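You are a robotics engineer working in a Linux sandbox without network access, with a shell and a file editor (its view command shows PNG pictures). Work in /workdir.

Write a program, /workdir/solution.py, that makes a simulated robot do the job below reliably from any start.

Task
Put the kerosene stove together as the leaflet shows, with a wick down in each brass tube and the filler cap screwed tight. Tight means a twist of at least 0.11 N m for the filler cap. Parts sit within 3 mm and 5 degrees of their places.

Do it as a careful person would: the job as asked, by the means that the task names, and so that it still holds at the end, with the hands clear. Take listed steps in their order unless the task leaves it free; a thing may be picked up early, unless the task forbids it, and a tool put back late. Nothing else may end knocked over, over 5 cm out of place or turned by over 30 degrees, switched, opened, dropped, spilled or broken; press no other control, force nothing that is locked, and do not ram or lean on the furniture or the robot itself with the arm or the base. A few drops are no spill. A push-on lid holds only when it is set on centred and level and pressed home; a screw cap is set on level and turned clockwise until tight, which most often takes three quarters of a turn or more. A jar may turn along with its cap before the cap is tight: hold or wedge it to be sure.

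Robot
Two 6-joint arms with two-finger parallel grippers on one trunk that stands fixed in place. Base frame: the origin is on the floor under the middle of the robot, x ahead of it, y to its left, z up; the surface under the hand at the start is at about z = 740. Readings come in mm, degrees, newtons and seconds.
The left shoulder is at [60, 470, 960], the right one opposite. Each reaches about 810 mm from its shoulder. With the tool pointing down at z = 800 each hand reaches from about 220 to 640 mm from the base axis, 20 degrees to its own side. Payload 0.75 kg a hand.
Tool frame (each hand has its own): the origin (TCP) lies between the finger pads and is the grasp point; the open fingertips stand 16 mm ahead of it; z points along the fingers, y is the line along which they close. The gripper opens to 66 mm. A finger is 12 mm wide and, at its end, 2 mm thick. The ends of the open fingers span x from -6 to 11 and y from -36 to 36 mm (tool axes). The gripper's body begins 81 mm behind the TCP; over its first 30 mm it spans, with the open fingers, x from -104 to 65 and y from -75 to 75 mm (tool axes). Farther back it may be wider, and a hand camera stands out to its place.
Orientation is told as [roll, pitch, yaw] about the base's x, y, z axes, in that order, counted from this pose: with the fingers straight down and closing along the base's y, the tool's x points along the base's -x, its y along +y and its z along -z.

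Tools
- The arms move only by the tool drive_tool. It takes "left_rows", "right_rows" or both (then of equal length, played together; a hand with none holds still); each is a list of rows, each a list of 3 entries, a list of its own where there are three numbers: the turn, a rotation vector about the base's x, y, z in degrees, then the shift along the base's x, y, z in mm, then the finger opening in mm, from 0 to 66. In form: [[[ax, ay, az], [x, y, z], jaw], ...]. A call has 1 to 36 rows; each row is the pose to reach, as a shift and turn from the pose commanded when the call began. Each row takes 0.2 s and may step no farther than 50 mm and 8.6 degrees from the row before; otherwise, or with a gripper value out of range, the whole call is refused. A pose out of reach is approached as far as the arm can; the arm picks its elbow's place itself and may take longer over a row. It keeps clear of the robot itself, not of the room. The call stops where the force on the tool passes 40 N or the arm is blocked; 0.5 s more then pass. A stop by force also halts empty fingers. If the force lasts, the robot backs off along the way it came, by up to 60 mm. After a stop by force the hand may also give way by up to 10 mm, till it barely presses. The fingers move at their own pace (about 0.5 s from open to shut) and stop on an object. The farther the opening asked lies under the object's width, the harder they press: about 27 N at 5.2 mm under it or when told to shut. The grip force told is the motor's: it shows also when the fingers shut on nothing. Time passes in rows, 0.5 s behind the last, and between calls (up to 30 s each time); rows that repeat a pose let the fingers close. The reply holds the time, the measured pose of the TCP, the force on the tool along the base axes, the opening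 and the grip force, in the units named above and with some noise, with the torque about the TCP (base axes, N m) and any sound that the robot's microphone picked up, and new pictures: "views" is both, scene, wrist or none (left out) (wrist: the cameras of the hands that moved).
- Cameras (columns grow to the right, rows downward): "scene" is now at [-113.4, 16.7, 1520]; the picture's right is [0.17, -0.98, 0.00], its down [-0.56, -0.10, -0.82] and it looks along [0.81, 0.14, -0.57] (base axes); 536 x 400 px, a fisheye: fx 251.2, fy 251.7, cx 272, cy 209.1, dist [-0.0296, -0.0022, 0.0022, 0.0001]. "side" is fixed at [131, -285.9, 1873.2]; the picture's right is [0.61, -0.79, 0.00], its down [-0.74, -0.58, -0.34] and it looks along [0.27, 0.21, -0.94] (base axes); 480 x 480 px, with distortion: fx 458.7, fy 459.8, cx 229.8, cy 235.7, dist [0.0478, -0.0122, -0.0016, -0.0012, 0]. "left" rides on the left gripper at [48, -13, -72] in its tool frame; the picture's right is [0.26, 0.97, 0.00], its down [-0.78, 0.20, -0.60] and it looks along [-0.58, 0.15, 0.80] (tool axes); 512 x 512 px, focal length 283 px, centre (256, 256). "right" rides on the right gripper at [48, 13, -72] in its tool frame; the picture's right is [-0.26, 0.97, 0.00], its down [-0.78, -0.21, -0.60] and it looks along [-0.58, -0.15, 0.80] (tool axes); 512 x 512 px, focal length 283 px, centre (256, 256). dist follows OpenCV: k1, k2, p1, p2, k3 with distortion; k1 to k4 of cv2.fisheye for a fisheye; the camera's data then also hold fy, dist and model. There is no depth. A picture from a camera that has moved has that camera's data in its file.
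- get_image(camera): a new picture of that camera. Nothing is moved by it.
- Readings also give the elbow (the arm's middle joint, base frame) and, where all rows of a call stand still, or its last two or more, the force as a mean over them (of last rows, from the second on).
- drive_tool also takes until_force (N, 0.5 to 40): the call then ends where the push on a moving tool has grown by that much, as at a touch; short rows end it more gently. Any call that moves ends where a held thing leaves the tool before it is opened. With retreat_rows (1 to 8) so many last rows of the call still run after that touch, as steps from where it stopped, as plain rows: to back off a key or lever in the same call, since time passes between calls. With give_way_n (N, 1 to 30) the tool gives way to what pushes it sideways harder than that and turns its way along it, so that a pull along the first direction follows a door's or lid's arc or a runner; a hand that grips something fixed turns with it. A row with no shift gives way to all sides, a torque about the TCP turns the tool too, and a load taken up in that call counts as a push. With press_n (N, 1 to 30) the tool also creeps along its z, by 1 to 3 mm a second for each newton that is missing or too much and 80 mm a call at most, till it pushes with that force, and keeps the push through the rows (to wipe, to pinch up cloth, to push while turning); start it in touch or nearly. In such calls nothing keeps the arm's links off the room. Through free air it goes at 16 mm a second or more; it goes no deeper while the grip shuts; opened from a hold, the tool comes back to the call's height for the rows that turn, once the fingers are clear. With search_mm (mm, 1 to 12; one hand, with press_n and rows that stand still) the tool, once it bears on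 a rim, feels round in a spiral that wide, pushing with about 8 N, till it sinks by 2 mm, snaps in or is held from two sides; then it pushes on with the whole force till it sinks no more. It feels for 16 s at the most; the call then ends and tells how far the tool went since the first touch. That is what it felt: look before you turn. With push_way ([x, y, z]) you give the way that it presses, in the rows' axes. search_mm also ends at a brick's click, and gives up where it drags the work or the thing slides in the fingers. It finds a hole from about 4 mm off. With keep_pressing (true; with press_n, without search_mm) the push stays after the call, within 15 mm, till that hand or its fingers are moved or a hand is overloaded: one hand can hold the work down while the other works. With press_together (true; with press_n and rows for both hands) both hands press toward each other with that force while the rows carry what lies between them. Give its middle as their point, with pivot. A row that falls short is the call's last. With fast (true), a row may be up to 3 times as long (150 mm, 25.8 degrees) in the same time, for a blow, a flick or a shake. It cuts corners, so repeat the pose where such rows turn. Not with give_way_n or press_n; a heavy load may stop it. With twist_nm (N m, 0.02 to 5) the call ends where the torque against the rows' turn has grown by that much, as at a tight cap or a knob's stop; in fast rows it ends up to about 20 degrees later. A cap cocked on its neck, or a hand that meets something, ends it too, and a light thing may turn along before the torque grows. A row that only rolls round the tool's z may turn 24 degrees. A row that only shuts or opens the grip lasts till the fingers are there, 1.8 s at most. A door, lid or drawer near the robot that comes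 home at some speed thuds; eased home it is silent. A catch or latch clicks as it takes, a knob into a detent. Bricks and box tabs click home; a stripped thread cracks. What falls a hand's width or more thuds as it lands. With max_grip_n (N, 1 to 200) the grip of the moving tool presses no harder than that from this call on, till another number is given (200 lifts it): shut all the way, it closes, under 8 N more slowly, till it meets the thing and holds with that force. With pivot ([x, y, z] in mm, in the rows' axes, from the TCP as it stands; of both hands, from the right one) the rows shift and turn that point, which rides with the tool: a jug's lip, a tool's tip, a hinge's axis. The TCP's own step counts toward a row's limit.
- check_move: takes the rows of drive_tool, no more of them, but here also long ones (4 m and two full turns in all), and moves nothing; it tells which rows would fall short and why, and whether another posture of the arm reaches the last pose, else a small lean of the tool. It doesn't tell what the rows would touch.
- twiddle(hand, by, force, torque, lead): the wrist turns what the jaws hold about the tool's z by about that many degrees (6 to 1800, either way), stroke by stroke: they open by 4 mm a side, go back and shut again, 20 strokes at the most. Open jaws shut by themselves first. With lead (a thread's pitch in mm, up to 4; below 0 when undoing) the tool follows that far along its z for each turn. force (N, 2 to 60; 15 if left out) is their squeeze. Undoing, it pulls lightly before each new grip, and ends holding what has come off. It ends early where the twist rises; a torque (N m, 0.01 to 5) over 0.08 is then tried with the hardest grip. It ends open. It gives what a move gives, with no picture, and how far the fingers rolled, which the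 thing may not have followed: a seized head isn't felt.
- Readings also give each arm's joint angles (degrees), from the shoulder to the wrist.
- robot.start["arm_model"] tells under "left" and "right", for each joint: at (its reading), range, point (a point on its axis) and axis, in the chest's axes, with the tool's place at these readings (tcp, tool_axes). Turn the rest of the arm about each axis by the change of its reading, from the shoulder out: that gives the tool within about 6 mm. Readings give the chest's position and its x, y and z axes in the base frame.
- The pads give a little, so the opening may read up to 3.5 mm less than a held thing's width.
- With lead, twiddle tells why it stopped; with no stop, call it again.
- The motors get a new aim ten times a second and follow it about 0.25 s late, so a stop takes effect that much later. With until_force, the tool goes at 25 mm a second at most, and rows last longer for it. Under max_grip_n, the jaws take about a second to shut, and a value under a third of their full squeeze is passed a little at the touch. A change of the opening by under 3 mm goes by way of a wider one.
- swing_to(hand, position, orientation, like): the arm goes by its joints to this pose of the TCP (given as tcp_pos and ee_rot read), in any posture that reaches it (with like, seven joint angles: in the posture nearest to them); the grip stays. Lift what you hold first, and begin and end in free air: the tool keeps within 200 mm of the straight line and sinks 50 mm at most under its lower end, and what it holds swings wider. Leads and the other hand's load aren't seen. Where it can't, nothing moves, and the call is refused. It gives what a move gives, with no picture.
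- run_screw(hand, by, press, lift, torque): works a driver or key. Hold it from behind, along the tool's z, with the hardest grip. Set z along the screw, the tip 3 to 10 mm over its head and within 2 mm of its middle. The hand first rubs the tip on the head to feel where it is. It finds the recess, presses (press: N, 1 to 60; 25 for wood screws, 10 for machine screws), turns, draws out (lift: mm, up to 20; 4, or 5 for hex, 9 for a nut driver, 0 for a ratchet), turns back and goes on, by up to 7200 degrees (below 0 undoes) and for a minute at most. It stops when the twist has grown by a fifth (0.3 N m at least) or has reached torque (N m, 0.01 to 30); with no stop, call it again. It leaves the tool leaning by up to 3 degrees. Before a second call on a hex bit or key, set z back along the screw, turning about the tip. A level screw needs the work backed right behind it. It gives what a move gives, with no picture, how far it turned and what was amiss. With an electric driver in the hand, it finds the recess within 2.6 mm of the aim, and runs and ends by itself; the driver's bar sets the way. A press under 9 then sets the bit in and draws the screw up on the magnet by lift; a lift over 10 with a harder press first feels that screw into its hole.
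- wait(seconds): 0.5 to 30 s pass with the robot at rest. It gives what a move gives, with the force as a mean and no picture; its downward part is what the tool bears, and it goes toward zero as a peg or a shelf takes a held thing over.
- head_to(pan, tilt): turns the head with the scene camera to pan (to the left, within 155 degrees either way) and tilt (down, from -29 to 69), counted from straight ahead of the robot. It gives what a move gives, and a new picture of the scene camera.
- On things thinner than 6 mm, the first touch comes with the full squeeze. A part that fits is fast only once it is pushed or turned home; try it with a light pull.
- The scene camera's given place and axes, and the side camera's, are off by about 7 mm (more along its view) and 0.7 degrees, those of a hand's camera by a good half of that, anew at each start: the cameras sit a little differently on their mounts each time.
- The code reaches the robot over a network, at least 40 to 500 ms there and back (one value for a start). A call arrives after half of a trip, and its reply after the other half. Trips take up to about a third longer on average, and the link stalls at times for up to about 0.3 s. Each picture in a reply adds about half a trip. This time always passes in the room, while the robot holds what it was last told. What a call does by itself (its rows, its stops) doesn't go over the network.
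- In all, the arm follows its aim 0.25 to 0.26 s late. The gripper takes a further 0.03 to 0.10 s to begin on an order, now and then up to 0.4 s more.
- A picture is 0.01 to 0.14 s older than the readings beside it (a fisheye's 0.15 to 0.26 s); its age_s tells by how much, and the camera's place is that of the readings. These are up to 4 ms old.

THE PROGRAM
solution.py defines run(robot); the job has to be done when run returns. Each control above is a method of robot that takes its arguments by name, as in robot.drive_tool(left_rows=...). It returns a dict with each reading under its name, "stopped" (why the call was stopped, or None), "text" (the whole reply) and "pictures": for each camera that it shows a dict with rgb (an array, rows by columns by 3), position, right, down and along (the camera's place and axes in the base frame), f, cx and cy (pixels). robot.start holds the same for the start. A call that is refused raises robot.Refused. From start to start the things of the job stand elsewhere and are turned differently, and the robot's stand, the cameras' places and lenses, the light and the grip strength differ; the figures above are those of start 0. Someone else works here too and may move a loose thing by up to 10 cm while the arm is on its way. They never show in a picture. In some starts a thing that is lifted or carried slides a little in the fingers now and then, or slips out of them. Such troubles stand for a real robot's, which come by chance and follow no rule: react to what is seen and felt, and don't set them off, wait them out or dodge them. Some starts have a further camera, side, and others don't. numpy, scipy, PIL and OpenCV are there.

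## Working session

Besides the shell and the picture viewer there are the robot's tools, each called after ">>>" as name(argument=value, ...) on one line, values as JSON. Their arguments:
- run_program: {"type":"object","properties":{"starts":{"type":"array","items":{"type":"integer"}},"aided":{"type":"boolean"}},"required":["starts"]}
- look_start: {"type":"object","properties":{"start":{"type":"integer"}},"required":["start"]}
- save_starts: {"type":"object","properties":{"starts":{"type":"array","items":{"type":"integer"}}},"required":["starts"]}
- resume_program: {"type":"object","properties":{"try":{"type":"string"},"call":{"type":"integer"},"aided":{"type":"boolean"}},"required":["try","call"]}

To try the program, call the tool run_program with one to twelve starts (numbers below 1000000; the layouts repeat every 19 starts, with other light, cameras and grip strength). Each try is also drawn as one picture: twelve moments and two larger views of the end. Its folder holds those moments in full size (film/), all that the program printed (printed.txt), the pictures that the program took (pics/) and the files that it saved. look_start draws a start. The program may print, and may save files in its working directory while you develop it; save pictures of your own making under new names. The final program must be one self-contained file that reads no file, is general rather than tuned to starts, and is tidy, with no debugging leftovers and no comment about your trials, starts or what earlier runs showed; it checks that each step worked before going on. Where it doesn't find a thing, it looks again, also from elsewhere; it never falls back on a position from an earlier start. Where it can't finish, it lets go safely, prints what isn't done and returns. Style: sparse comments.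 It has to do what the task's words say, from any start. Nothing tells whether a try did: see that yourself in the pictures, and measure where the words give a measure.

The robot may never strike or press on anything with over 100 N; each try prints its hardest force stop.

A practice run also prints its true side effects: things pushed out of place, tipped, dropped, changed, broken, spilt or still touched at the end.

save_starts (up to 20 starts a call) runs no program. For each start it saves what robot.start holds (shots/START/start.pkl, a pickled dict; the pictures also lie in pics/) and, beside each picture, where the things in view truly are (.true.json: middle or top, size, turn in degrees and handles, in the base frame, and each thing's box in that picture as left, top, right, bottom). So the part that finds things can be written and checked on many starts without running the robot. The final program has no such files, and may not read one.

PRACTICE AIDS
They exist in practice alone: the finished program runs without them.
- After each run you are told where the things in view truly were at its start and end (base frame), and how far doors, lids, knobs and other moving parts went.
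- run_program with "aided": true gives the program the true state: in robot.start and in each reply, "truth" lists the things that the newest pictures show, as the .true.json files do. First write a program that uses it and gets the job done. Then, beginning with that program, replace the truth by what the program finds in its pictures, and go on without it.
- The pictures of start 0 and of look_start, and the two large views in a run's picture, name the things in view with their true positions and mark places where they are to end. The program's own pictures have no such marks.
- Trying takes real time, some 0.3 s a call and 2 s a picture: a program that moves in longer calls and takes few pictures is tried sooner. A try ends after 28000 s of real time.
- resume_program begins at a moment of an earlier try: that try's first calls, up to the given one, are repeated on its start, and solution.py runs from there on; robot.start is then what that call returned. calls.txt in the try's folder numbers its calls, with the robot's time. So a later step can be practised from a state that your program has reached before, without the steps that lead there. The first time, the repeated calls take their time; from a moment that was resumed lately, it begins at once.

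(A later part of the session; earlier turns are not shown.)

```bash
cd /workdir; mkdir -p tmp; python3 - <<'E'
import json,pickle
import numpy as np, cv2
ims=[]
for i in range(19):
    s=pickle.load(open(f'shots/{i}/start.pkl','rb'))
    im=s['pictures']['scene']['rgb'][140:400,60:500,::-1].copy()
    cv2.putText(im,str(i),(5,20),0,0.7,(0,255,255),2)
    ims.append(im)
ims.append(np.zeros_like(ims[0]))
cv2.imwrite('tmp/m.png',np.vstack([np.hstack(ims[r*4:r*4+4]) for r in range(5)]))
s=pickle.load(open(f'shots/0/start.pkl','rb'))
im=s['pictures']['right']['rgb'][280:512,160:512,::-1]
cv2.imwrite('tmp/leaf.png',cv2.resize(im[::-1,::-1],None,fx=4,fy=4,interpolation=cv2.INTER_CUBIC))
E
```

```text
(no output)
```

View /workdir/tmp/m.png

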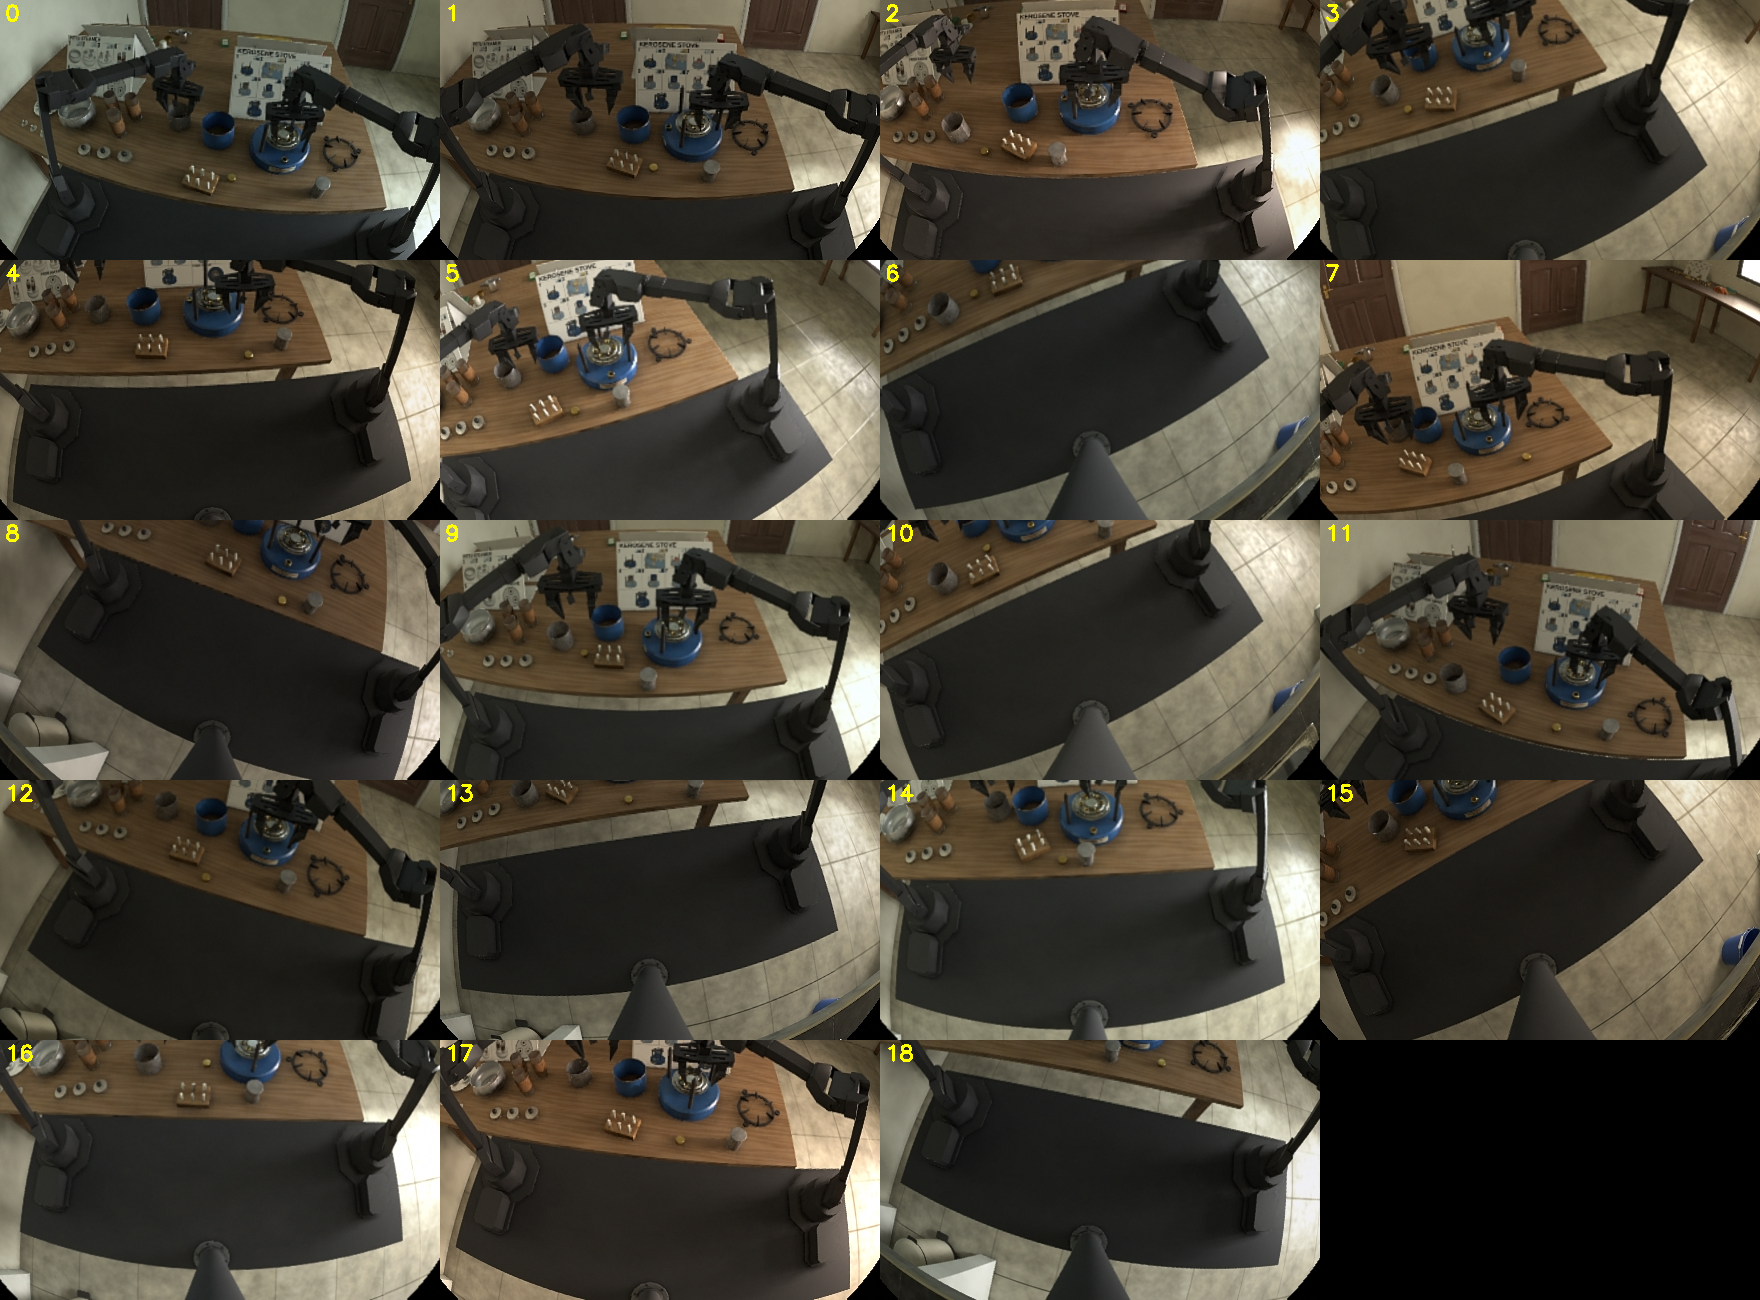

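View /workdir/tmp/leaf.png

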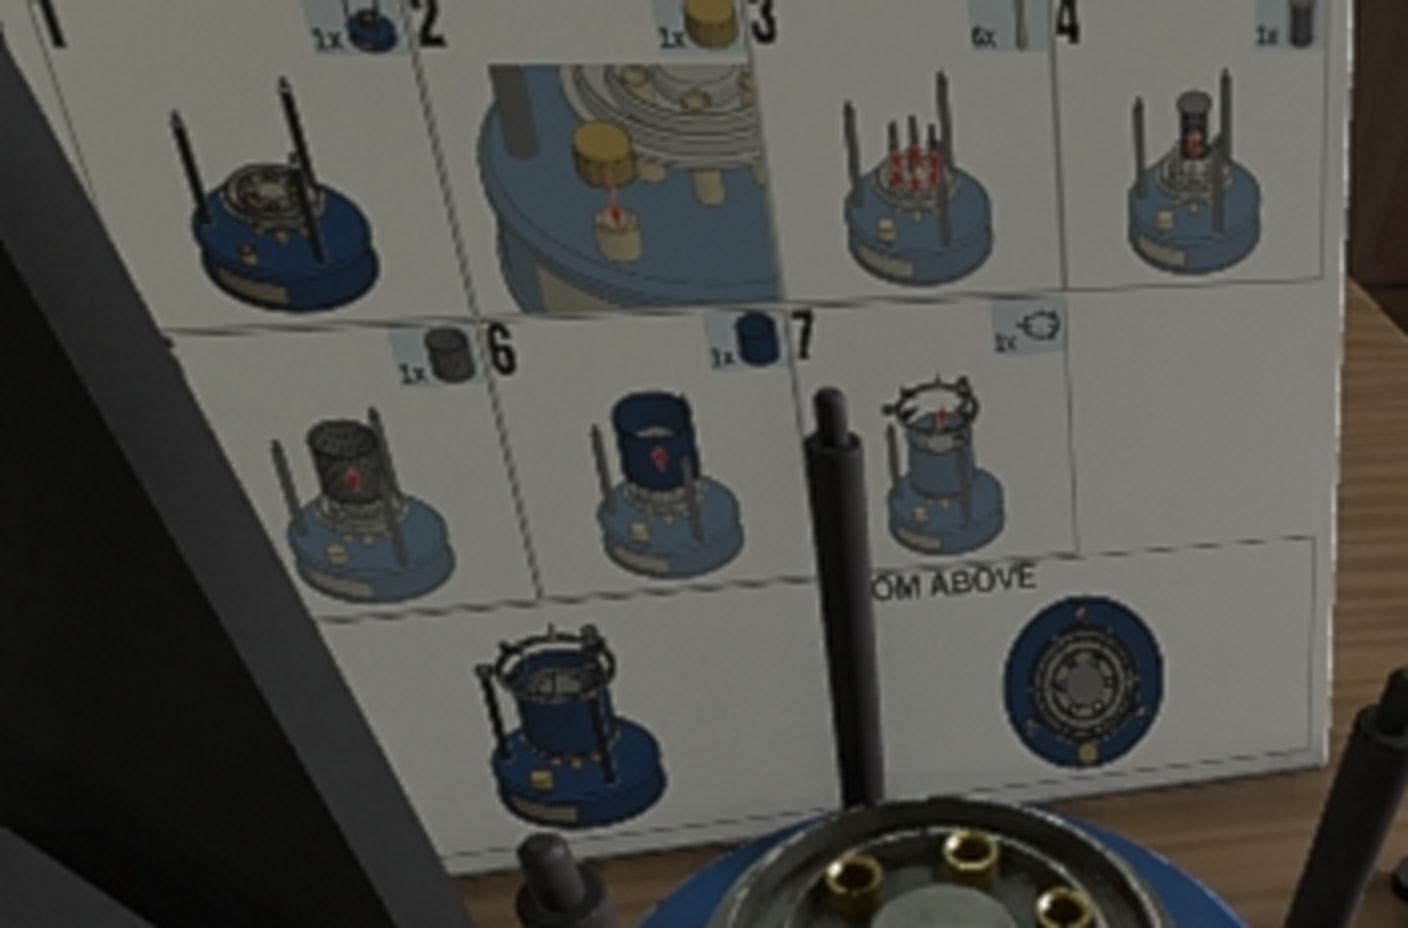

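```bash
cd /workdir; python3 - <<'E'
import json,pickle
import numpy as np, cv2
for c in ['right','left']:
    ims=[]
    for i in range(12):
        s=pickle.load(open(f'shots/{i}/start.pkl','rb'))
        im=s['pictures'][c]['rgb'][:,:,::-1].copy()
        cv2.putText(im,str(i),(5,20),0,0.7,(0,255,255),2)
        ims.append(im)
    cv2.imwrite(f'tmp/m_{c}.png',np.vstack([np.hstack(ims[r*4:r*4+4]) for r in range(3)]))
E
```

```text
(no output)
```

View /workdir/tmp/m_right.png

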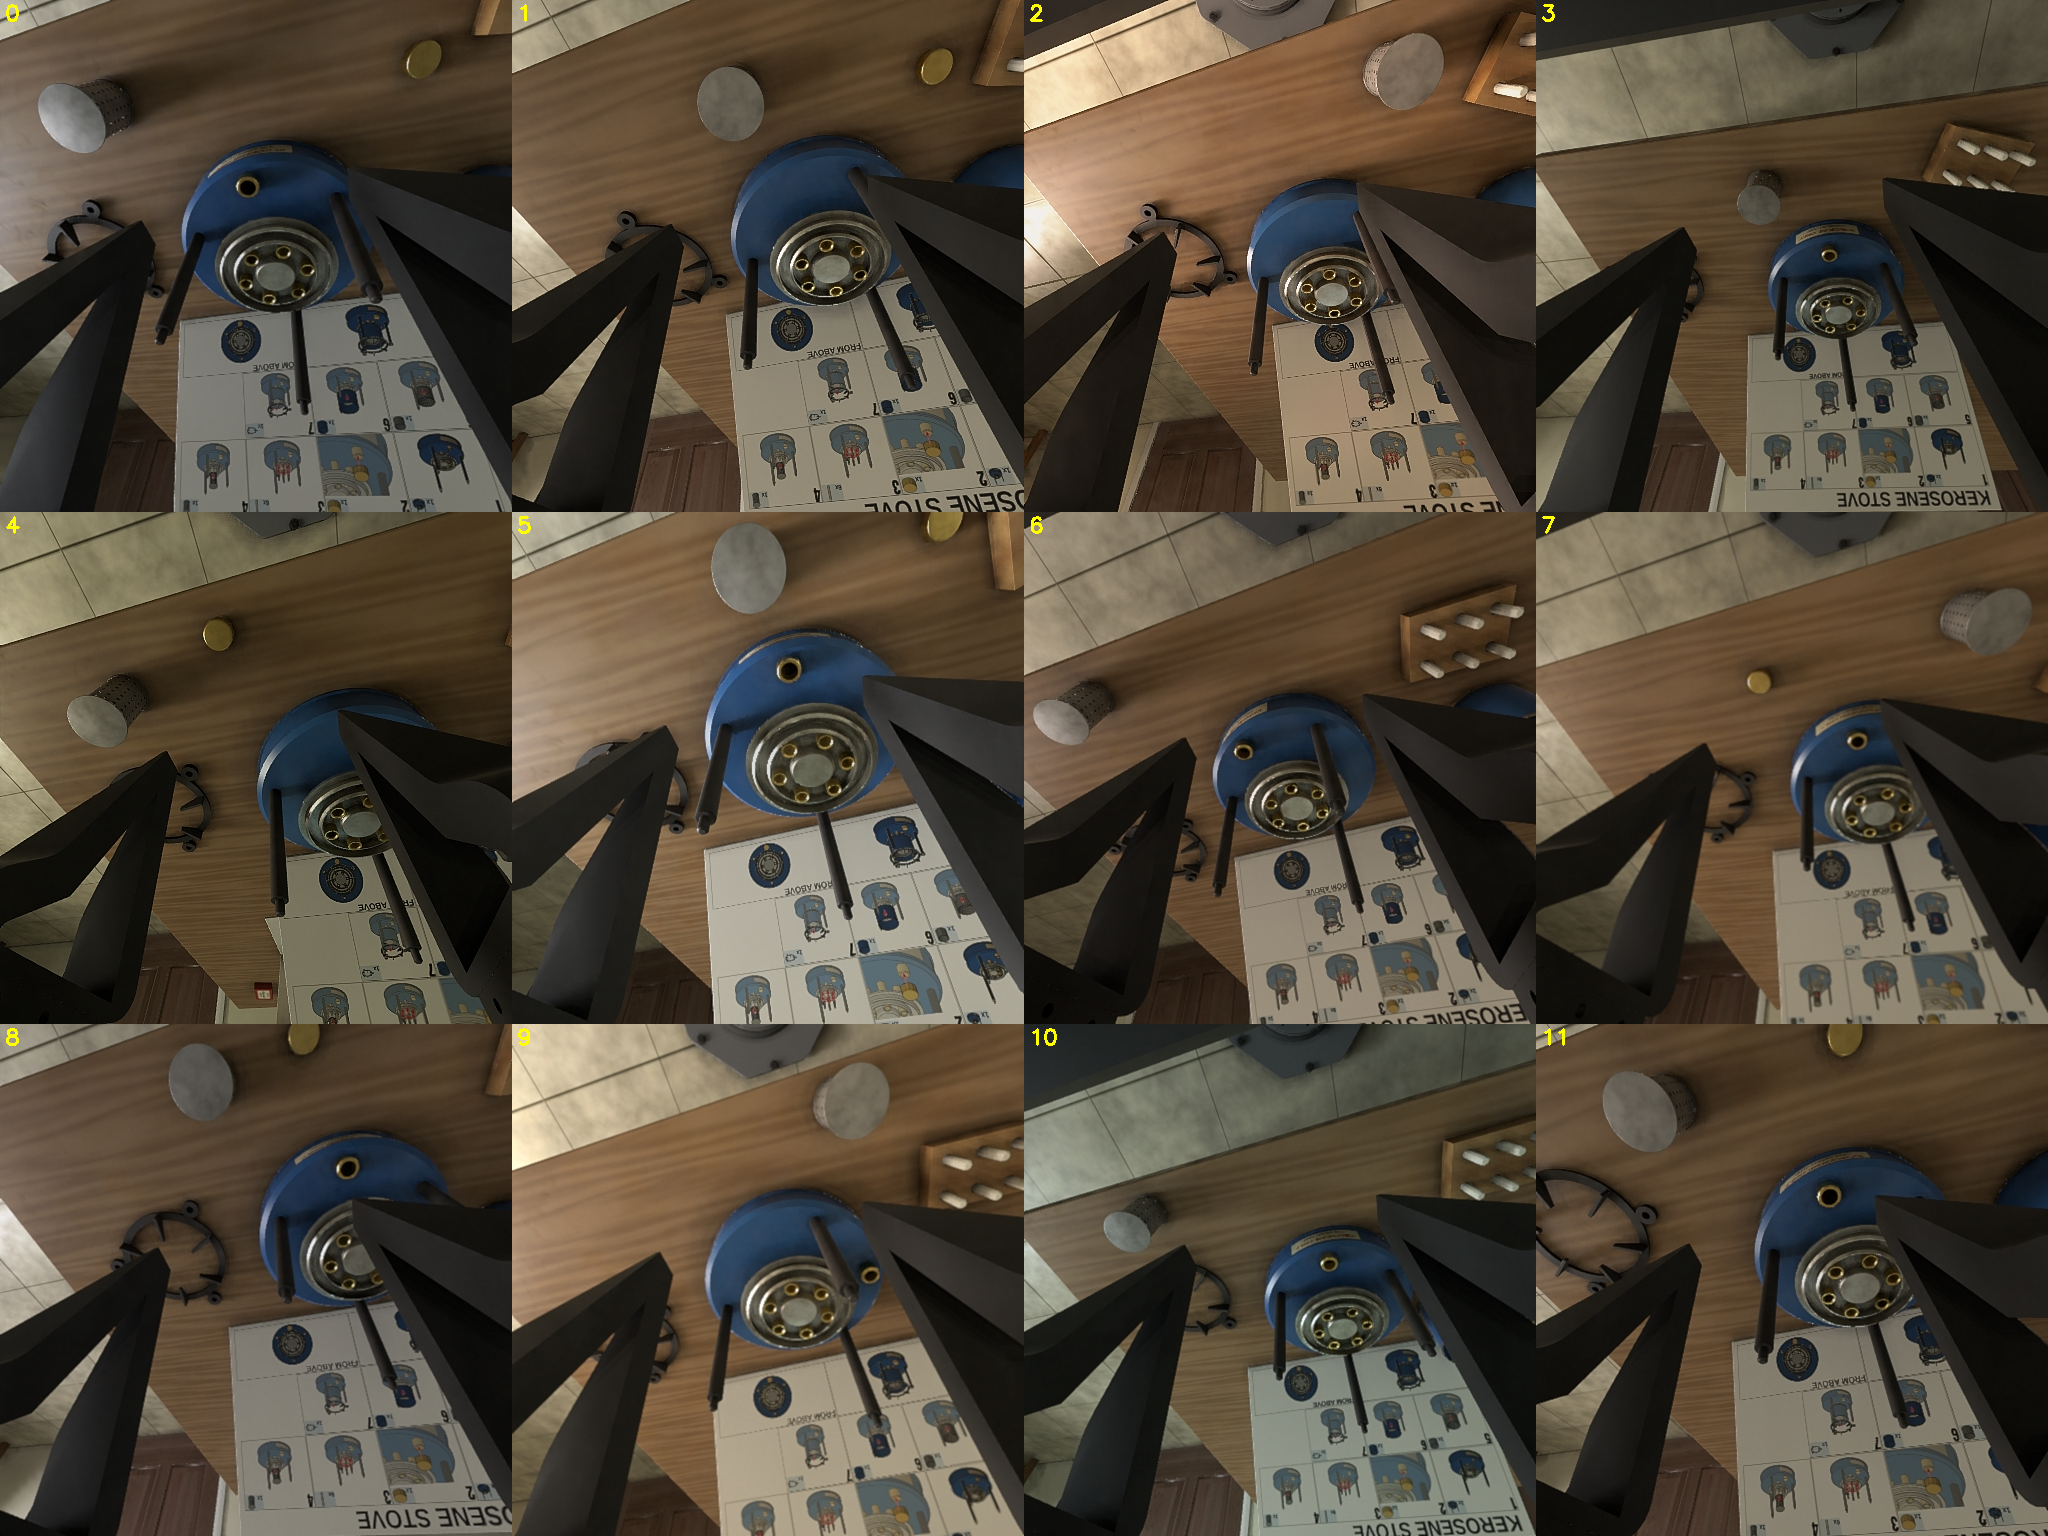

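>>> look_start(start=16)

```text
clock: 0.0
left_tcp_pos: [315.1, 160.9, 1027.7]
left_ee_rot: [0.9, 0.8, -0.1]
left_force: [-0.7, 0.3, -0.2]
left_torque: [0.01, 0.03, 0.02]
left_opening: 66.0
left_grip_force: 0.1
left_joint angles: [50.4, 8.9, 0.0, 84.8, 0.1, 87.4, 50.3]
left_elbow: [125.7, 386.6, 1245.9]
right_tcp_pos: [275.1, -87.4, 1061.2]
right_ee_rot: [-1.0, 0.5, 0.3]
right_force: [-0.5, 0.2, 0.0]
right_torque: [-0.03, 0.0, -0.04]
right_opening: 66.1
right_grip_force: 0.0
right_joint angles: [60.7, 17.0, 0.0, 67.0, 0.0, 97.2, 60.4]
right_elbow: [130.7, -344.3, 1232.2]
chest position: [0.0, -0.0, 960.0]
chest axes: [[1.0, 0.0, 0.0], [0.0, 1.0, 0.0], [0.0, 0.0, 1.0]]
head pan, tilt: [1.4, 61.7]
pictures: runs/002_start16/pics/000_scene.png, runs/002_start16/pics/000_right.png, runs/002_start16/pics/000_left.png, runs/002_start16/pics/000_side.png
```

```bash
mkdir -p /workdir/dev; cd /workdir; cat > dev/explore_base.py <<'E'
import numpy as np, pickle, os, time
from scipy.spatial.transform import Rotation as Rot
R0=np.diag([-1.,1,-1])
def rpy(r): return Rot.from_euler('xyz',r,degrees=True).as_matrix()@R0
CAMP={'left':np.array([48.,-13,-72]),'right':np.array([48.,13,-72])}
CAMA={'left':np.array([-0.58,0.15,0.80]),'right':np.array([-0.58,-0.15,0.80])}
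class B:
    def __init__(s,robot):
        s.r=robot; s.last=robot.start; s.log=[]; s.jaw={'left':66,'right':66}
    def call(s,name,**k):
        t=time.time()
        o=getattr(s.r,name)(**k)
        if 'left_tcp_pos' in o: s.last=o
        s.log.append((name,k,o))
        if o.get('stopped'): print('STOP',name,o['stopped'])
        return o
    def pose(s,h): return rpy(s.last[h+'_ee_rot']),np.array(s.last[h+'_tcp_pos'])
    def go(s,h,p,R,jaw=None,step=35,views=None,hold=1,**k):
        if jaw is not None: s.jaw[h]=jaw
        Rc,pc=s.pose(h)
        d=np.array(p)-pc; w=Rot.from_matrix(R@Rc.T).as_rotvec(degrees=True)
        n=int(max(1,np.ceil(np.linalg.norm(d)/step),np.ceil(np.linalg.norm(w)/7)))
        rows=[[(w*i/n).tolist(),(d*i/n).tolist(),s.jaw[h]] for i in range(1,n+1)]
        rows+=[rows[-1]]*hold
        if views: k['views']=views
        return s.call('drive_tool',**{h+'_rows':rows},**k)
    def look(s,h,tgt,dist,r,off=(0,0,0)):
        R=rpy(r); cam=np.array(tgt)-R@CAMA[h]*dist+np.array(off)
        p=cam-R@CAMP[h]
        s.go(h,p,R)
        o=s.call('get_image',camera=h)
        print(len(s.log),h,'want',p.round(1),r,'got',s.last[h+'_tcp_pos'],s.last[h+'_ee_rot'],s.last[h+'_force'])
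    def save(s): pickle.dump((s.r.start,s.log),open('log.pkl','wb'))
E
cat dev/explore_base.py > solution.py; cat >> solution.py <<'E'
def run(robot):
    b=B(robot)
    print(os.getcwd(), os.listdir('.'), os.cpu_count())
    print([k for k in robot.start])
    try:
        T={t['name']:np.array(t['centre']) for t in robot.start['truth']}
    except Exception as e:
        print(repr(robot.start['truth'])[:500]); T={t['name']:np.array(t['centre']) for t in robot.start['truth']['things']}
    c=T['stove tank']
    b.go('left',[350,330,1050],rpy([0,0,0]))
    o=b.look('right',c,250,[0,0,0]); print(b.log[-1][2]['text']); print(b.log[-2][2]['text'])
    b.look('right',c,230,[0,30,0])
    b.look('right',c,260,[0,10,40])
    b.look('right',c,260,[0,10,80])
    b.look('right',c,260,[0,10,0])
    b.look('right',c,260,[0,10,-40])
    b.look('right',c,200,[0,0,0])
    b.look('right',c,150,[0,0,5])
    b.look('right',c,250,[0,0,0])
    b.look('right',c,260,[0,-25,30])
    b.look('right',c+[0,0,-10],230,[0,-40,30])
    b.look('right',c,300,[0,-10,30])
    p=T['pan support']
    b.look('right',p,300,[0,10,0])
    b.look('right',p,200,[0,25,0])
    b.look('right',p,190,[0,0,0])
    b.look('right',p,190,[0,0,-40])
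    b.look('right',p,190,[0,-20,-20])
    b.look('right',p,300,[0,10,0])
    p=T['narrow pierced sleeve']
    b.look('right',p,200,[0,0,40])
    b.look('right',p,160,[0,-15,40])
    b.go('right',[300,-300,1050],rpy([0,0,0]))
    p=T['wide pierced sleeve']
    b.look('left',p,250,[0,0,0])
    b.look('left',p,180,[0,0,-30])
    b.look('left',p,250,[0,0,0])
    p=T['heat shield']
    b.look('left',p,250,[0,0,-30])
    b.look('left',p,190,[0,0,-30])
    b.look('left',p,250,[0,0,-30])
    p=T['wick block']+[0,0,20]
    b.look('left',p,250,[0,0,-40])
    b.look('left',p,150,[0,0,-40])
    b.look('left',p,150,[0,-20,-60])
    b.look('left',p,150,[0,20,-20])
    b.look('left',p,220,[0,0,-40])
    p=T['filler cap']
    b.look('left',p,200,[0,0,-40])
    b.look('left',p,130,[0,0,-40])
    b.look('left',p,260,[0,0,-40])
    b.call('head_to',pan=0,tilt=50)
    b.save()
E
```

```text
(no output)
```

>>> run_program(starts=[0], aided=true)

```text
start 0: the program ran to its end; ended at 73 s after 71 calls; force stops 0; side effects: none; picture: runs/003_start0/film.png
truly, at the start (base frame, mm): stove tank middle [490.0, -139.0, 841.0], turned -84.0 degrees; stove wick middle [290.0, 169.0, 774.0], turned -100.0 degrees; stove wick middle [283.0, 134.0, 774.0], turned -100.0 degrees; stove wick middle [277.0, 98.0, 774.0], turned -100.0 degrees; stove wick middle [329.0, 162.0, 774.0], turned -100.0 degrees; stove wick middle [322.0, 127.0, 774.0], turned -100.0 degrees; stove wick middle [316.0, 91.0, 774.0], turned -100.0 degrees; narrow pierced sleeve middle [306.0, -282.0, 776.0], turned 105.0 degrees; wide pierced sleeve middle [571.0, 276.0, 778.0], turned 58.0 degrees; heat shield middle [520.0, 105.0, 786.0], turned -96.0 degrees; pan support middle [483.0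, -401.0, 751.0], turned 66.0 degrees; filler cap middle [338.0, 27.0, 748.0], turned 170.0 degrees; wick block middle [303.0, 130.0, 753.0], turned -100.0 degrees; tube cap middle [344.0, 436.0, 755.0], turned -90.0 degrees; steaming tube middle [455.0, 510.0, 802.0], turned -90.0 degrees; steaming tube middle [560.0, 480.0, 802.0], turned -90.0 degrees
truly, at the end (base frame, mm): stove tank middle [490.0, -139.0, 841.0], turned -84.0 degrees; stove wick middle [290.0, 169.0, 774.0], turned -101.0 degrees; stove wick middle [283.0, 133.0, 774.0], turned -101.0 degrees; stove wick middle [276.0, 98.0, 774.0], turned -101.0 degrees; stove wick middle [329.0, 161.0, 774.0], turned -101.0 degrees; stove wick middle [322.0, 126.0, 774.0], turned -101.0 degrees; stove wick middle [314.0, 93.0, 774.0], turned -91.0 degrees; narrow pierced sleeve middle [306.0, -282.0, 776.0], turned 105.0 degrees; wide pierced sleeve middle [571.0, 276.0, 778.0], turned 58.0 degrees; heat shield middle [520.0, 105.0, 786.0], turned -96.0 degrees; pan support middle [483.0, -401.0, 751.0], turned 66.0 degrees; filler cap middle [338.0, 27.0, 748.0], turned 170.0 degrees; wick block middle [303.0, 130.0, 753.0], turned -101.0 degrees; tube cap middle [344.0, 436.0, 755.0], turned -90.0 degrees
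 want [ 341.3 -187.9  984.6] [0, -10, 30] got [335.2, -187.6, 978.2] [-0.1, -9.1, 30.3] [-2.5, -1.8, -0.6]
27 right want [ 388.1 -369.   938.3] [0, 10, 0] got [387.7, -366.1, 942.9] [0.0, 9.8, -0.2] [-2.9, -0.5, 0.0]
29 right want [ 458.6 -384.   859.5] [0, 25, 0] got [459.9, -383.9, 857.9] [0.0, 25.0, -0.2] [-5.0, -0.5, 0.0]
31 right want [ 420.8 -385.5  831. ] [0, 0, 0] got [420.6, -387.9, 827.2] [0.3, 0.7, -0.1] [3.2, -0.2, -0.9]
33 right want [ 445.3 -349.1  831. ] [0, 0, -40] got [444.4, -351.1, 834.7] [-1.0, -0.9, -39.6] [-3.4, -1.6, 0.6]
35 right want [ 407.7 -357.1  804.9] [0, -20, -20] got [410.5, -356.5, 802.2] [-0.1, -19.9, -20.1] [2.1, 1.5, -1.9]
37 right want [ 388.1 -369.   938.3] [0, 10, 0] got [384.2, -365.0, 938.9] [0.4, 10.4, -0.2] [-0.5, -0.1, -0.9]
39 right want [ 243.  -312.7  864. ] [0, 0, 40] got [247.5, -314.7, 869.6] [0.6, -0.1, 39.2] [1.9, 1.7, -0.4]
41 right want [ 254.7 -310.7  818.5] [0, -15, 40] got [254.5, -309.6, 820.1] [0.1, -15.7, 40.6] [0.4, 0.2, 0.9]
44 left want [474.  251.5 906. ] [0, 0, 0] got [470.7, 256.0, 903.7] [-0.1, 0.0, 0.0] [-2.9, 2.3, 0.8]
46 left want [515.2 292.1 850. ] [0, 0, -30] got [511.9, 289.2, 851.2] [-0.6, -0.1, -29.9] [-3.5, 0.9, 0.6]
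48 left want [474.  251.5 906. ] [0, 0, 0] got [480.5, 251.5, 899.2] [0.9, 0.3, -0.1] [4.4, -1.7, -0.9]
50 left want [423.7 132.3 914. ] [0, 0, -30] got [422.6, 134.5, 920.1] [-0.5, -0.3, -29.5] [-3.3, 2.7, -0.8]
52 left want [458.4 122.7 866. ] [0, 0, -30] got [456.3, 121.4, 865.8] [0.1, 0.3, -30.2] [-3.8, 4.1, 0.6]
54 left want [423.7 132.3 914. ] [0, 0, -30] got [428.0, 132.1, 905.7] [0.1, 0.4, -30.2] [4.0, -3.4, -0.4]
56 left want [212.9 173.6 901. ] [0, 0, -40] got [213.2, 172.8, 911.0] [0.0, -0.6, -39.8] [2.0, -1.8, -0.8]
58 left want [267.  147.8 821. ] [0, 0, -40] got [262.4, 149.9, 823.1] [0.0, -0.2, -40.0] [-1.8, 2.2, 0.5]
60 left want [268.2 171.2 804.8] [0, -20, -60] got [269.5, 170.0, 802.1] [-0.8, -19.7, -60.0] [1.7, -1.9, -0.9]
62 left want [280.7 128.  831.4] [0, 20, -20] got [278.5, 129.7, 834.3] [0.9, 19.5, -20.5] [-2.7, 2.9, 0.1]
64 left want [229.2 165.8 877. ] [0, 0, -40] got [234.6, 164.7, 873.9] [-0.1, 0.6, -39.2] [1.9, -2.5, -0.6]
66 left want [275.   57.7 836. ] [0, 0, -40] got [274.4, 60.1, 839.2] [-0.4, -0.1, -40.3] [-2.1, 4.5, 1.8]
68 left want [312.8  39.6 780. ] [0, 0, -40] got [307.5, 39.0, 782.2] [0.2, -0.3, -40.3] [-2.9, 3.8, 6.3]
70 left want [242.5  73.2 884. ] [0, 0, -40] got [249.1, 73.4, 874.0] [0.4, 0.2, -40.2] [1.6, -3.2, -1.8]
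```

```bash
cd /workdir; ls runs/003_start0 runs/003_start0/pics | head -30; head -60 runs/003_start0/printed.txt | cut -c1-400; head -5 runs/003_start0/calls.txt
cat > dev/mont.py <<'E'
import sys,glob,cv2,numpy as np,os
def mont(files,out,cols=4,scale=1.0,crop=None,gain=1.0):
    ims=[]
    for f in files:
        im=cv2.imread(f)
        if crop: im=im[crop[1]:crop[3],crop[0]:crop[2]]
        im=cv2.resize(im,None,fx=scale,fy=scale,interpolation=cv2.INTER_CUBIC if scale>1 else cv2.INTER_AREA)
        if gain!=1: im=(255*(im/255.)**(1/gain)).astype(np.uint8)
        cv2.putText(im,os.path.basename(f)[:-4],(5,20),0,0.6,(0,255,255),2)
        ims.append(im)
    H=max(i.shape[0] for i in ims);W=max(i.shape[1] for i in ims)
    ims=[cv2.copyMakeBorder(i,0,H-i.shape[0],0,W-i.shape[1],0) for i in ims]
    while len(ims)%cols: ims.append(np.zeros_like(ims[0]))
    cv2.imwrite(out,np.vstack([np.hstack(ims[r:r+cols]) for r in range(0,len(ims),cols)]))
if __name__=='__main__':
    import argparse
    a=argparse.ArgumentParser();a.add_argument('files',nargs='+');a.add_argument('-o',default='/workdir/tmp/m.png');a.add_argument('-c',type=int,default=4);a.add_argument('-s',type=float,default=1);a.add_argument('-g',type=float,default=1);a.add_argument('-k',type=int,nargs=4)
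    a=a.parse_args(); mont(a.files,a.o,a.c,a.s,a.k,a.g)
E
python3 dev/mont.py $(ls runs/003_start0/pics/*right.png | sed -n 2,13p) -g 1.3
```

```text
runs/003_start0:
calls.txt
film
film.png
log.pkl
pics
printed.txt
solution.py

runs/003_start0/pics:
000_left.json
000_left.png
000_right.json
000_right.png
000_scene.json
000_scene.png
000_side.json
000_side.png
003_right.json
003_right.png
005_right.json
005_right.png
008_right.json
008_right.png
010_right.json
010_right.png
013_right.json
013_right.png
015_right.json
015_right.png
/workdir/runs/003_start0 ['.link', 'solution.py', 'printed.txt', 'pics'] 2
['stopped', 'text', 'clock', 'left_tcp_pos', 'left_ee_rot', 'left_force', 'left_torque', 'left_opening', 'left_grip_force', 'left_joint angles', 'left_elbow', 'right_tcp_pos', 'right_ee_rot', 'right_force', 'right_torque', 'right_opening', 'right_grip_force', 'right_joint angles', 'right_elbow', 'chest position', 'chest axes', 'head pan, tilt', 'truth', 'pictures', 'arm_model']
3 right want [ 393.  -114.5  969. ] [0, 0, 0] got [389.2, -116.3, 968.8] [-0.1, 0.3, -0.1] [-3.4, -2.6, 0.0]
taken
clock: 3.2
left_tcp_pos: [352.6, 327.8, 1050.6]
left_ee_rot: [-0.1, 0.2, -0.1]
left_force: [3.0, -0.7, 2.2]
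left_torque: [0.01, -0.04, 0.08]
left_opening: 65.8
left_grip_force: 0.0
left_joint angles: [25.8, -6.3, 0.0, 99.1, 0.2, 87.4, 25.6]
left_elbow: [83.1, 457.8, 1264.2]
right_tcp_pos: [389.2, -116.3, 968.8]
right_ee_rot: [-0.1, 0.3, -0.1]
right_force: [-3.4, -2.6, 0.0]
right_torque: [-0.05, 0.02, -0.06]
right_opening: 65.8
right_grip_force: 0.0
right_joint angles: [47.0, 26.3, 0.0, 70.2, 0.2, 83.8, 47.0]
right_elbow: [184.9, -332.9, 1201.4]
right joints allow a turn about the tool's z of: [120.0, -220.0]
chest position: [0.0, -0.1, 959.9]
chest axes: [[1.0, 0.0, 0.0], [0.0, 1.0, 0.0], [0.0, 0.0, 1.0]]
head pan, tilt: [10.1, 34.5]
5 right want [ 472.  -117.5  980.7] [0, 30, 0] got [442.6, -114.9, 975.6] [0.3, 17.9, -0.1] [-3.2, -2.9, -1.0]
7 right want [ 413.8 -169.   992.8] [0, 10, 40] got [416.7, -171.1, 984.8] [0.7, 11.7, 39.4] [5.4, 4.1, 0.4]
9 right want [ 450.9 -210.9  992.8] [0, 10, 80] got [448.0, -207.4, 994.5] [1.8, 9.4, 81.0] [0.7, 1.0, -1.6]
11 right want [ 412.4 -113.   992.8] [0, 10, 0] got [414.0, -116.9, 998.4] [-2.6, 9.4, -0.2] [-1.7, -1.5, 0.2]
13 right want [447.3 -69.2 992.8] [0, 10, -40] got [442.6, -71.0, 989.8] [-1.2, 9.1, -37.1] [-0.9, -1.5, -0.2]
15 right want [ 422. -122.  929.] [0, 0, 0] got [421.8, -125.2, 924.0] [0.5, 1.3, -1.0] [3.8, 4.0, -0.1]
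17 right want [ 450.3 -132.9  889. ] [0, 0, 5] got [446.1, -132.7, 896.8] [0.8, 0.0, 5.2] [-3.9, -3.5, -0.3]
19 right want [ 393.  -114.5  969. ] [0, 0, 0] got [397.8, -115.5, 957.8] [-1.4, 0.4, 0.8] [0.5, -0.8, -1.3]
21 right want [ 346.5 -191.8  920.8] [0, -25, 30] got [344.9, -188.0, 931.1] [1.9, -25.5, 29.7] [2.2, 3.3, -0.4]
23 right want [ 360.2 -189.1  861.9] [0, -40, 30] got [364.0, -191.4, 870.7] [0.1, -41.2, 29.8] [0.2, 0.3, 0.5]
25 right want [ 341.3 -187.9  984.6] [0, -10, 30] got [335.2, -187.6, 978.2] [-0.1, -9.1, 30.3] [-2.5, -1.8, -0.6]
27 right want [ 388.1 -369.   938.3] [0, 10, 0] got [387.7, -366.1, 942.9] [0.0, 9.8, -0.2] [-2.9, -0.5, 0.0]
29 right want [ 458.6 -384.   859.5] [0, 25, 0] got [459.9, -383.9, 857.9] [0.0, 25.0, -0.2] [-5.0, -0.5, 0.0]
31 right want [ 420.8 -385.5  831. ] [0, 0, 0] got [420.6, -387.9, 827.2] [0.3, 0.7, -0.1] [3.2, -0.2, -0.9]
33 right want [ 445.3 -349.1  831. ] [0, 0, -40] got [444.4, -351.1, 834.7] [-1.0, -0.9, -39.6] [-3.4, -1.6, 0.6]
35 right want [ 407.7 -357.1  804.9] [0, -20, -20] got [410.5, -356.5, 802.2] [-0.1, -19.9, -20.1] [2.1, 1.5, -1.9]
37 right want [ 388.1 -369.   938.3] [0, 10, 0] got [384.2, -365.0, 938.9] [0.4, 10.4, -0.2] [-0.5, -0.1, -0.9]
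39 right want [ 243.  -312.7  864. ] [0, 0, 40] got [247.5, -314.7, 869.6] [0.6, -0.1, 39.2] [1.9, 1.7, -0.4]
41 right want [ 254.7 -310.7  818.5] [0, -15, 40] got [254.5, -309.6, 820.1] [0.1, -15.7, 40.6] [0.4, 0.2, 0.9]
44 left want [474.  251.5 906. ] [0, 0, 0] got [470.7, 256.0, 903.7] [-0.1, 0.0, 0.0] [-2.9, 2.3, 0.8]
46 left want [515.2 292.1 850. ] [0, 0, -30] got [511.9, 289.2, 851.2] [-0.6, -0.1, -29.9] [-3.5, 0.9, 0.6]
48 left want [474.  251.5 906. ] [0, 0, 0] got [480.5, 251.5, 899.2] [0.9, 0.3, -0.1] [4.4, -1.7, -0.9]
50 left want [423.7 132.3 914. ] [0, 0, -30] got [422.6, 134.5, 920.1] [-0.5, -0.3, -29.5] [-3.3, 2.7, -0.8]
52 left want [458.4 122.7 866. ] [0, 0, -30] got [456.3, 121.4, 865.8] [0.1, 0.3, -30.2] [-3.8, 4.1, 0.6]
54 left want [423.7 132.3 914. ] [0, 0, -30] got [428.0, 132.1, 905.7] [0.1, 0.4, -30.2] [4.0, -3.4, -0.4]
56 left want [212.9 173.6 901. ] [0, 0, -40] got [213.2, 172.8, 911.0] [0.0, -0.6, -39.8] [2.0, -1.8, -0.8]
58 left want [267.  147.8 821. ] [0, 0, -40] got [262.4, 149.9, 823.1] [0.0, -0.2, -40.0] [-1.8, 2.2, 0.5]
60 left want [268.2 171.2 804.8] [0, -20, -60] got [269.5, 170.0, 802.1] [-0.8, -19.7, -60.0] [1.7, -1.9, -0.9]
62 left want [280.7 128.  831.4] [0, 20, -20] got [278.5, 129.7, 834.3] [0.9, 19.5, -20.5] [-2.7, 2.9, 0.1]
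64 left want [229.2 165.8 877. ] [0, 0, -40] got [234.6, 164.7, 873.9] [-0.1, 0.6, -39.2] [1.9, -2.5, -0.6]
66 left want [275.   57.7 836. ] [0, 0, -40] got [274.4, 60.1, 839.2] [-0.4, -0.1, -40.3] [-2.1, 4.5, 1.8]
68 left want [312.8  39.6 780. ] [0, 0, -40] got [307.5, 39.0, 782.2] [0.2, -0.3, -40.3] [-2.9, 3.8, 6.3]
70 left want [242.5  73.2 884. ] [0, 0, -40] got [249.1, 73.4, 874.0] [0.4, 0.2, -40.2] [1.6, -3.2, -1.8]
1 1.8 s drive_tool
2 3.2 s drive_tool
3 3.4 s get_image
4 5.0 s drive_tool
5 5.1 s get_image
```

View /workdir/tmp/m.png

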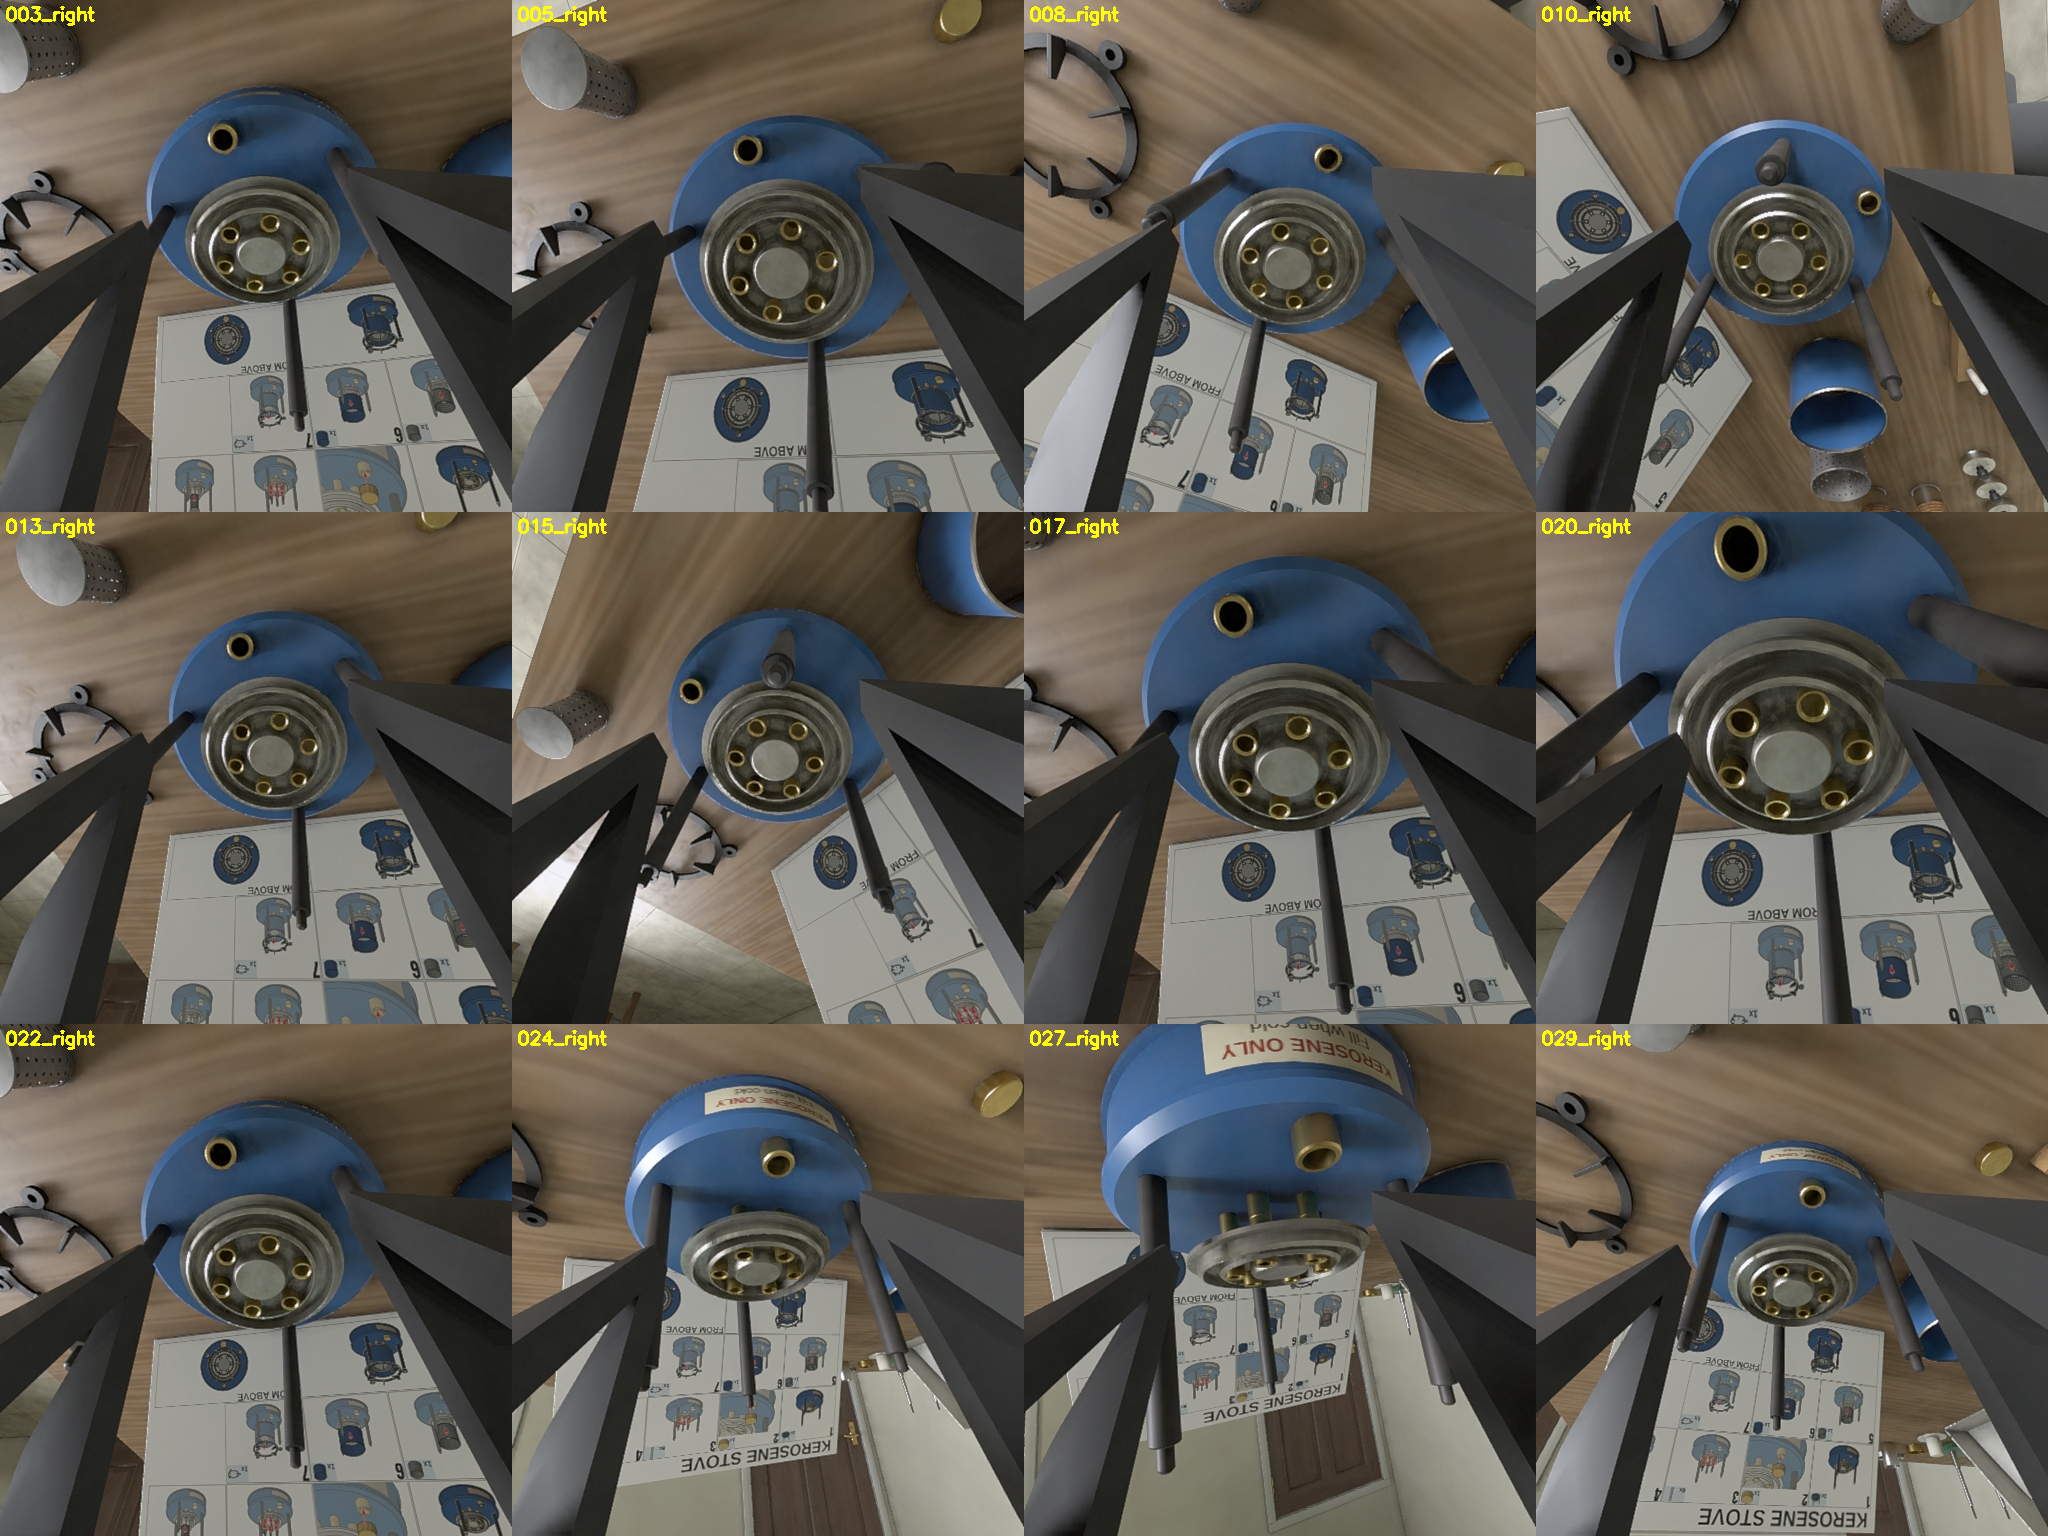

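```bash
cd /workdir; ls runs/003_start0/pics/*png | tr '\n' ' ' | sed 's#runs/003_start0/pics/##g'; python3 dev/mont.py $(ls runs/003_start0/pics/*right.png | sed -n '15,18p;20,21p') $(ls runs/003_start0/pics/*left.png | sed -n '3p;6p;9,11p;14p') -g 1.3
```

```text
000_left.png 000_right.png 000_scene.png 000_side.png 003_right.png 005_right.png 008_right.png 010_right.png 013_right.png 015_right.png 017_right.png 020_right.png 022_right.png 024_right.png 027_right.png 029_right.png 031_right.png 034_right.png 036_right.png 038_right.png 041_right.png 043_right.png 045_right.png 048_right.png 051_left.png 054_left.png 056_left.png 058_left.png 061_left.png 063_left.png 065_left.png 068_left.png 070_left.png 072_left.png 075_left.png 077_left.png 079_left.png 082_left.png 083_scene.png 
```

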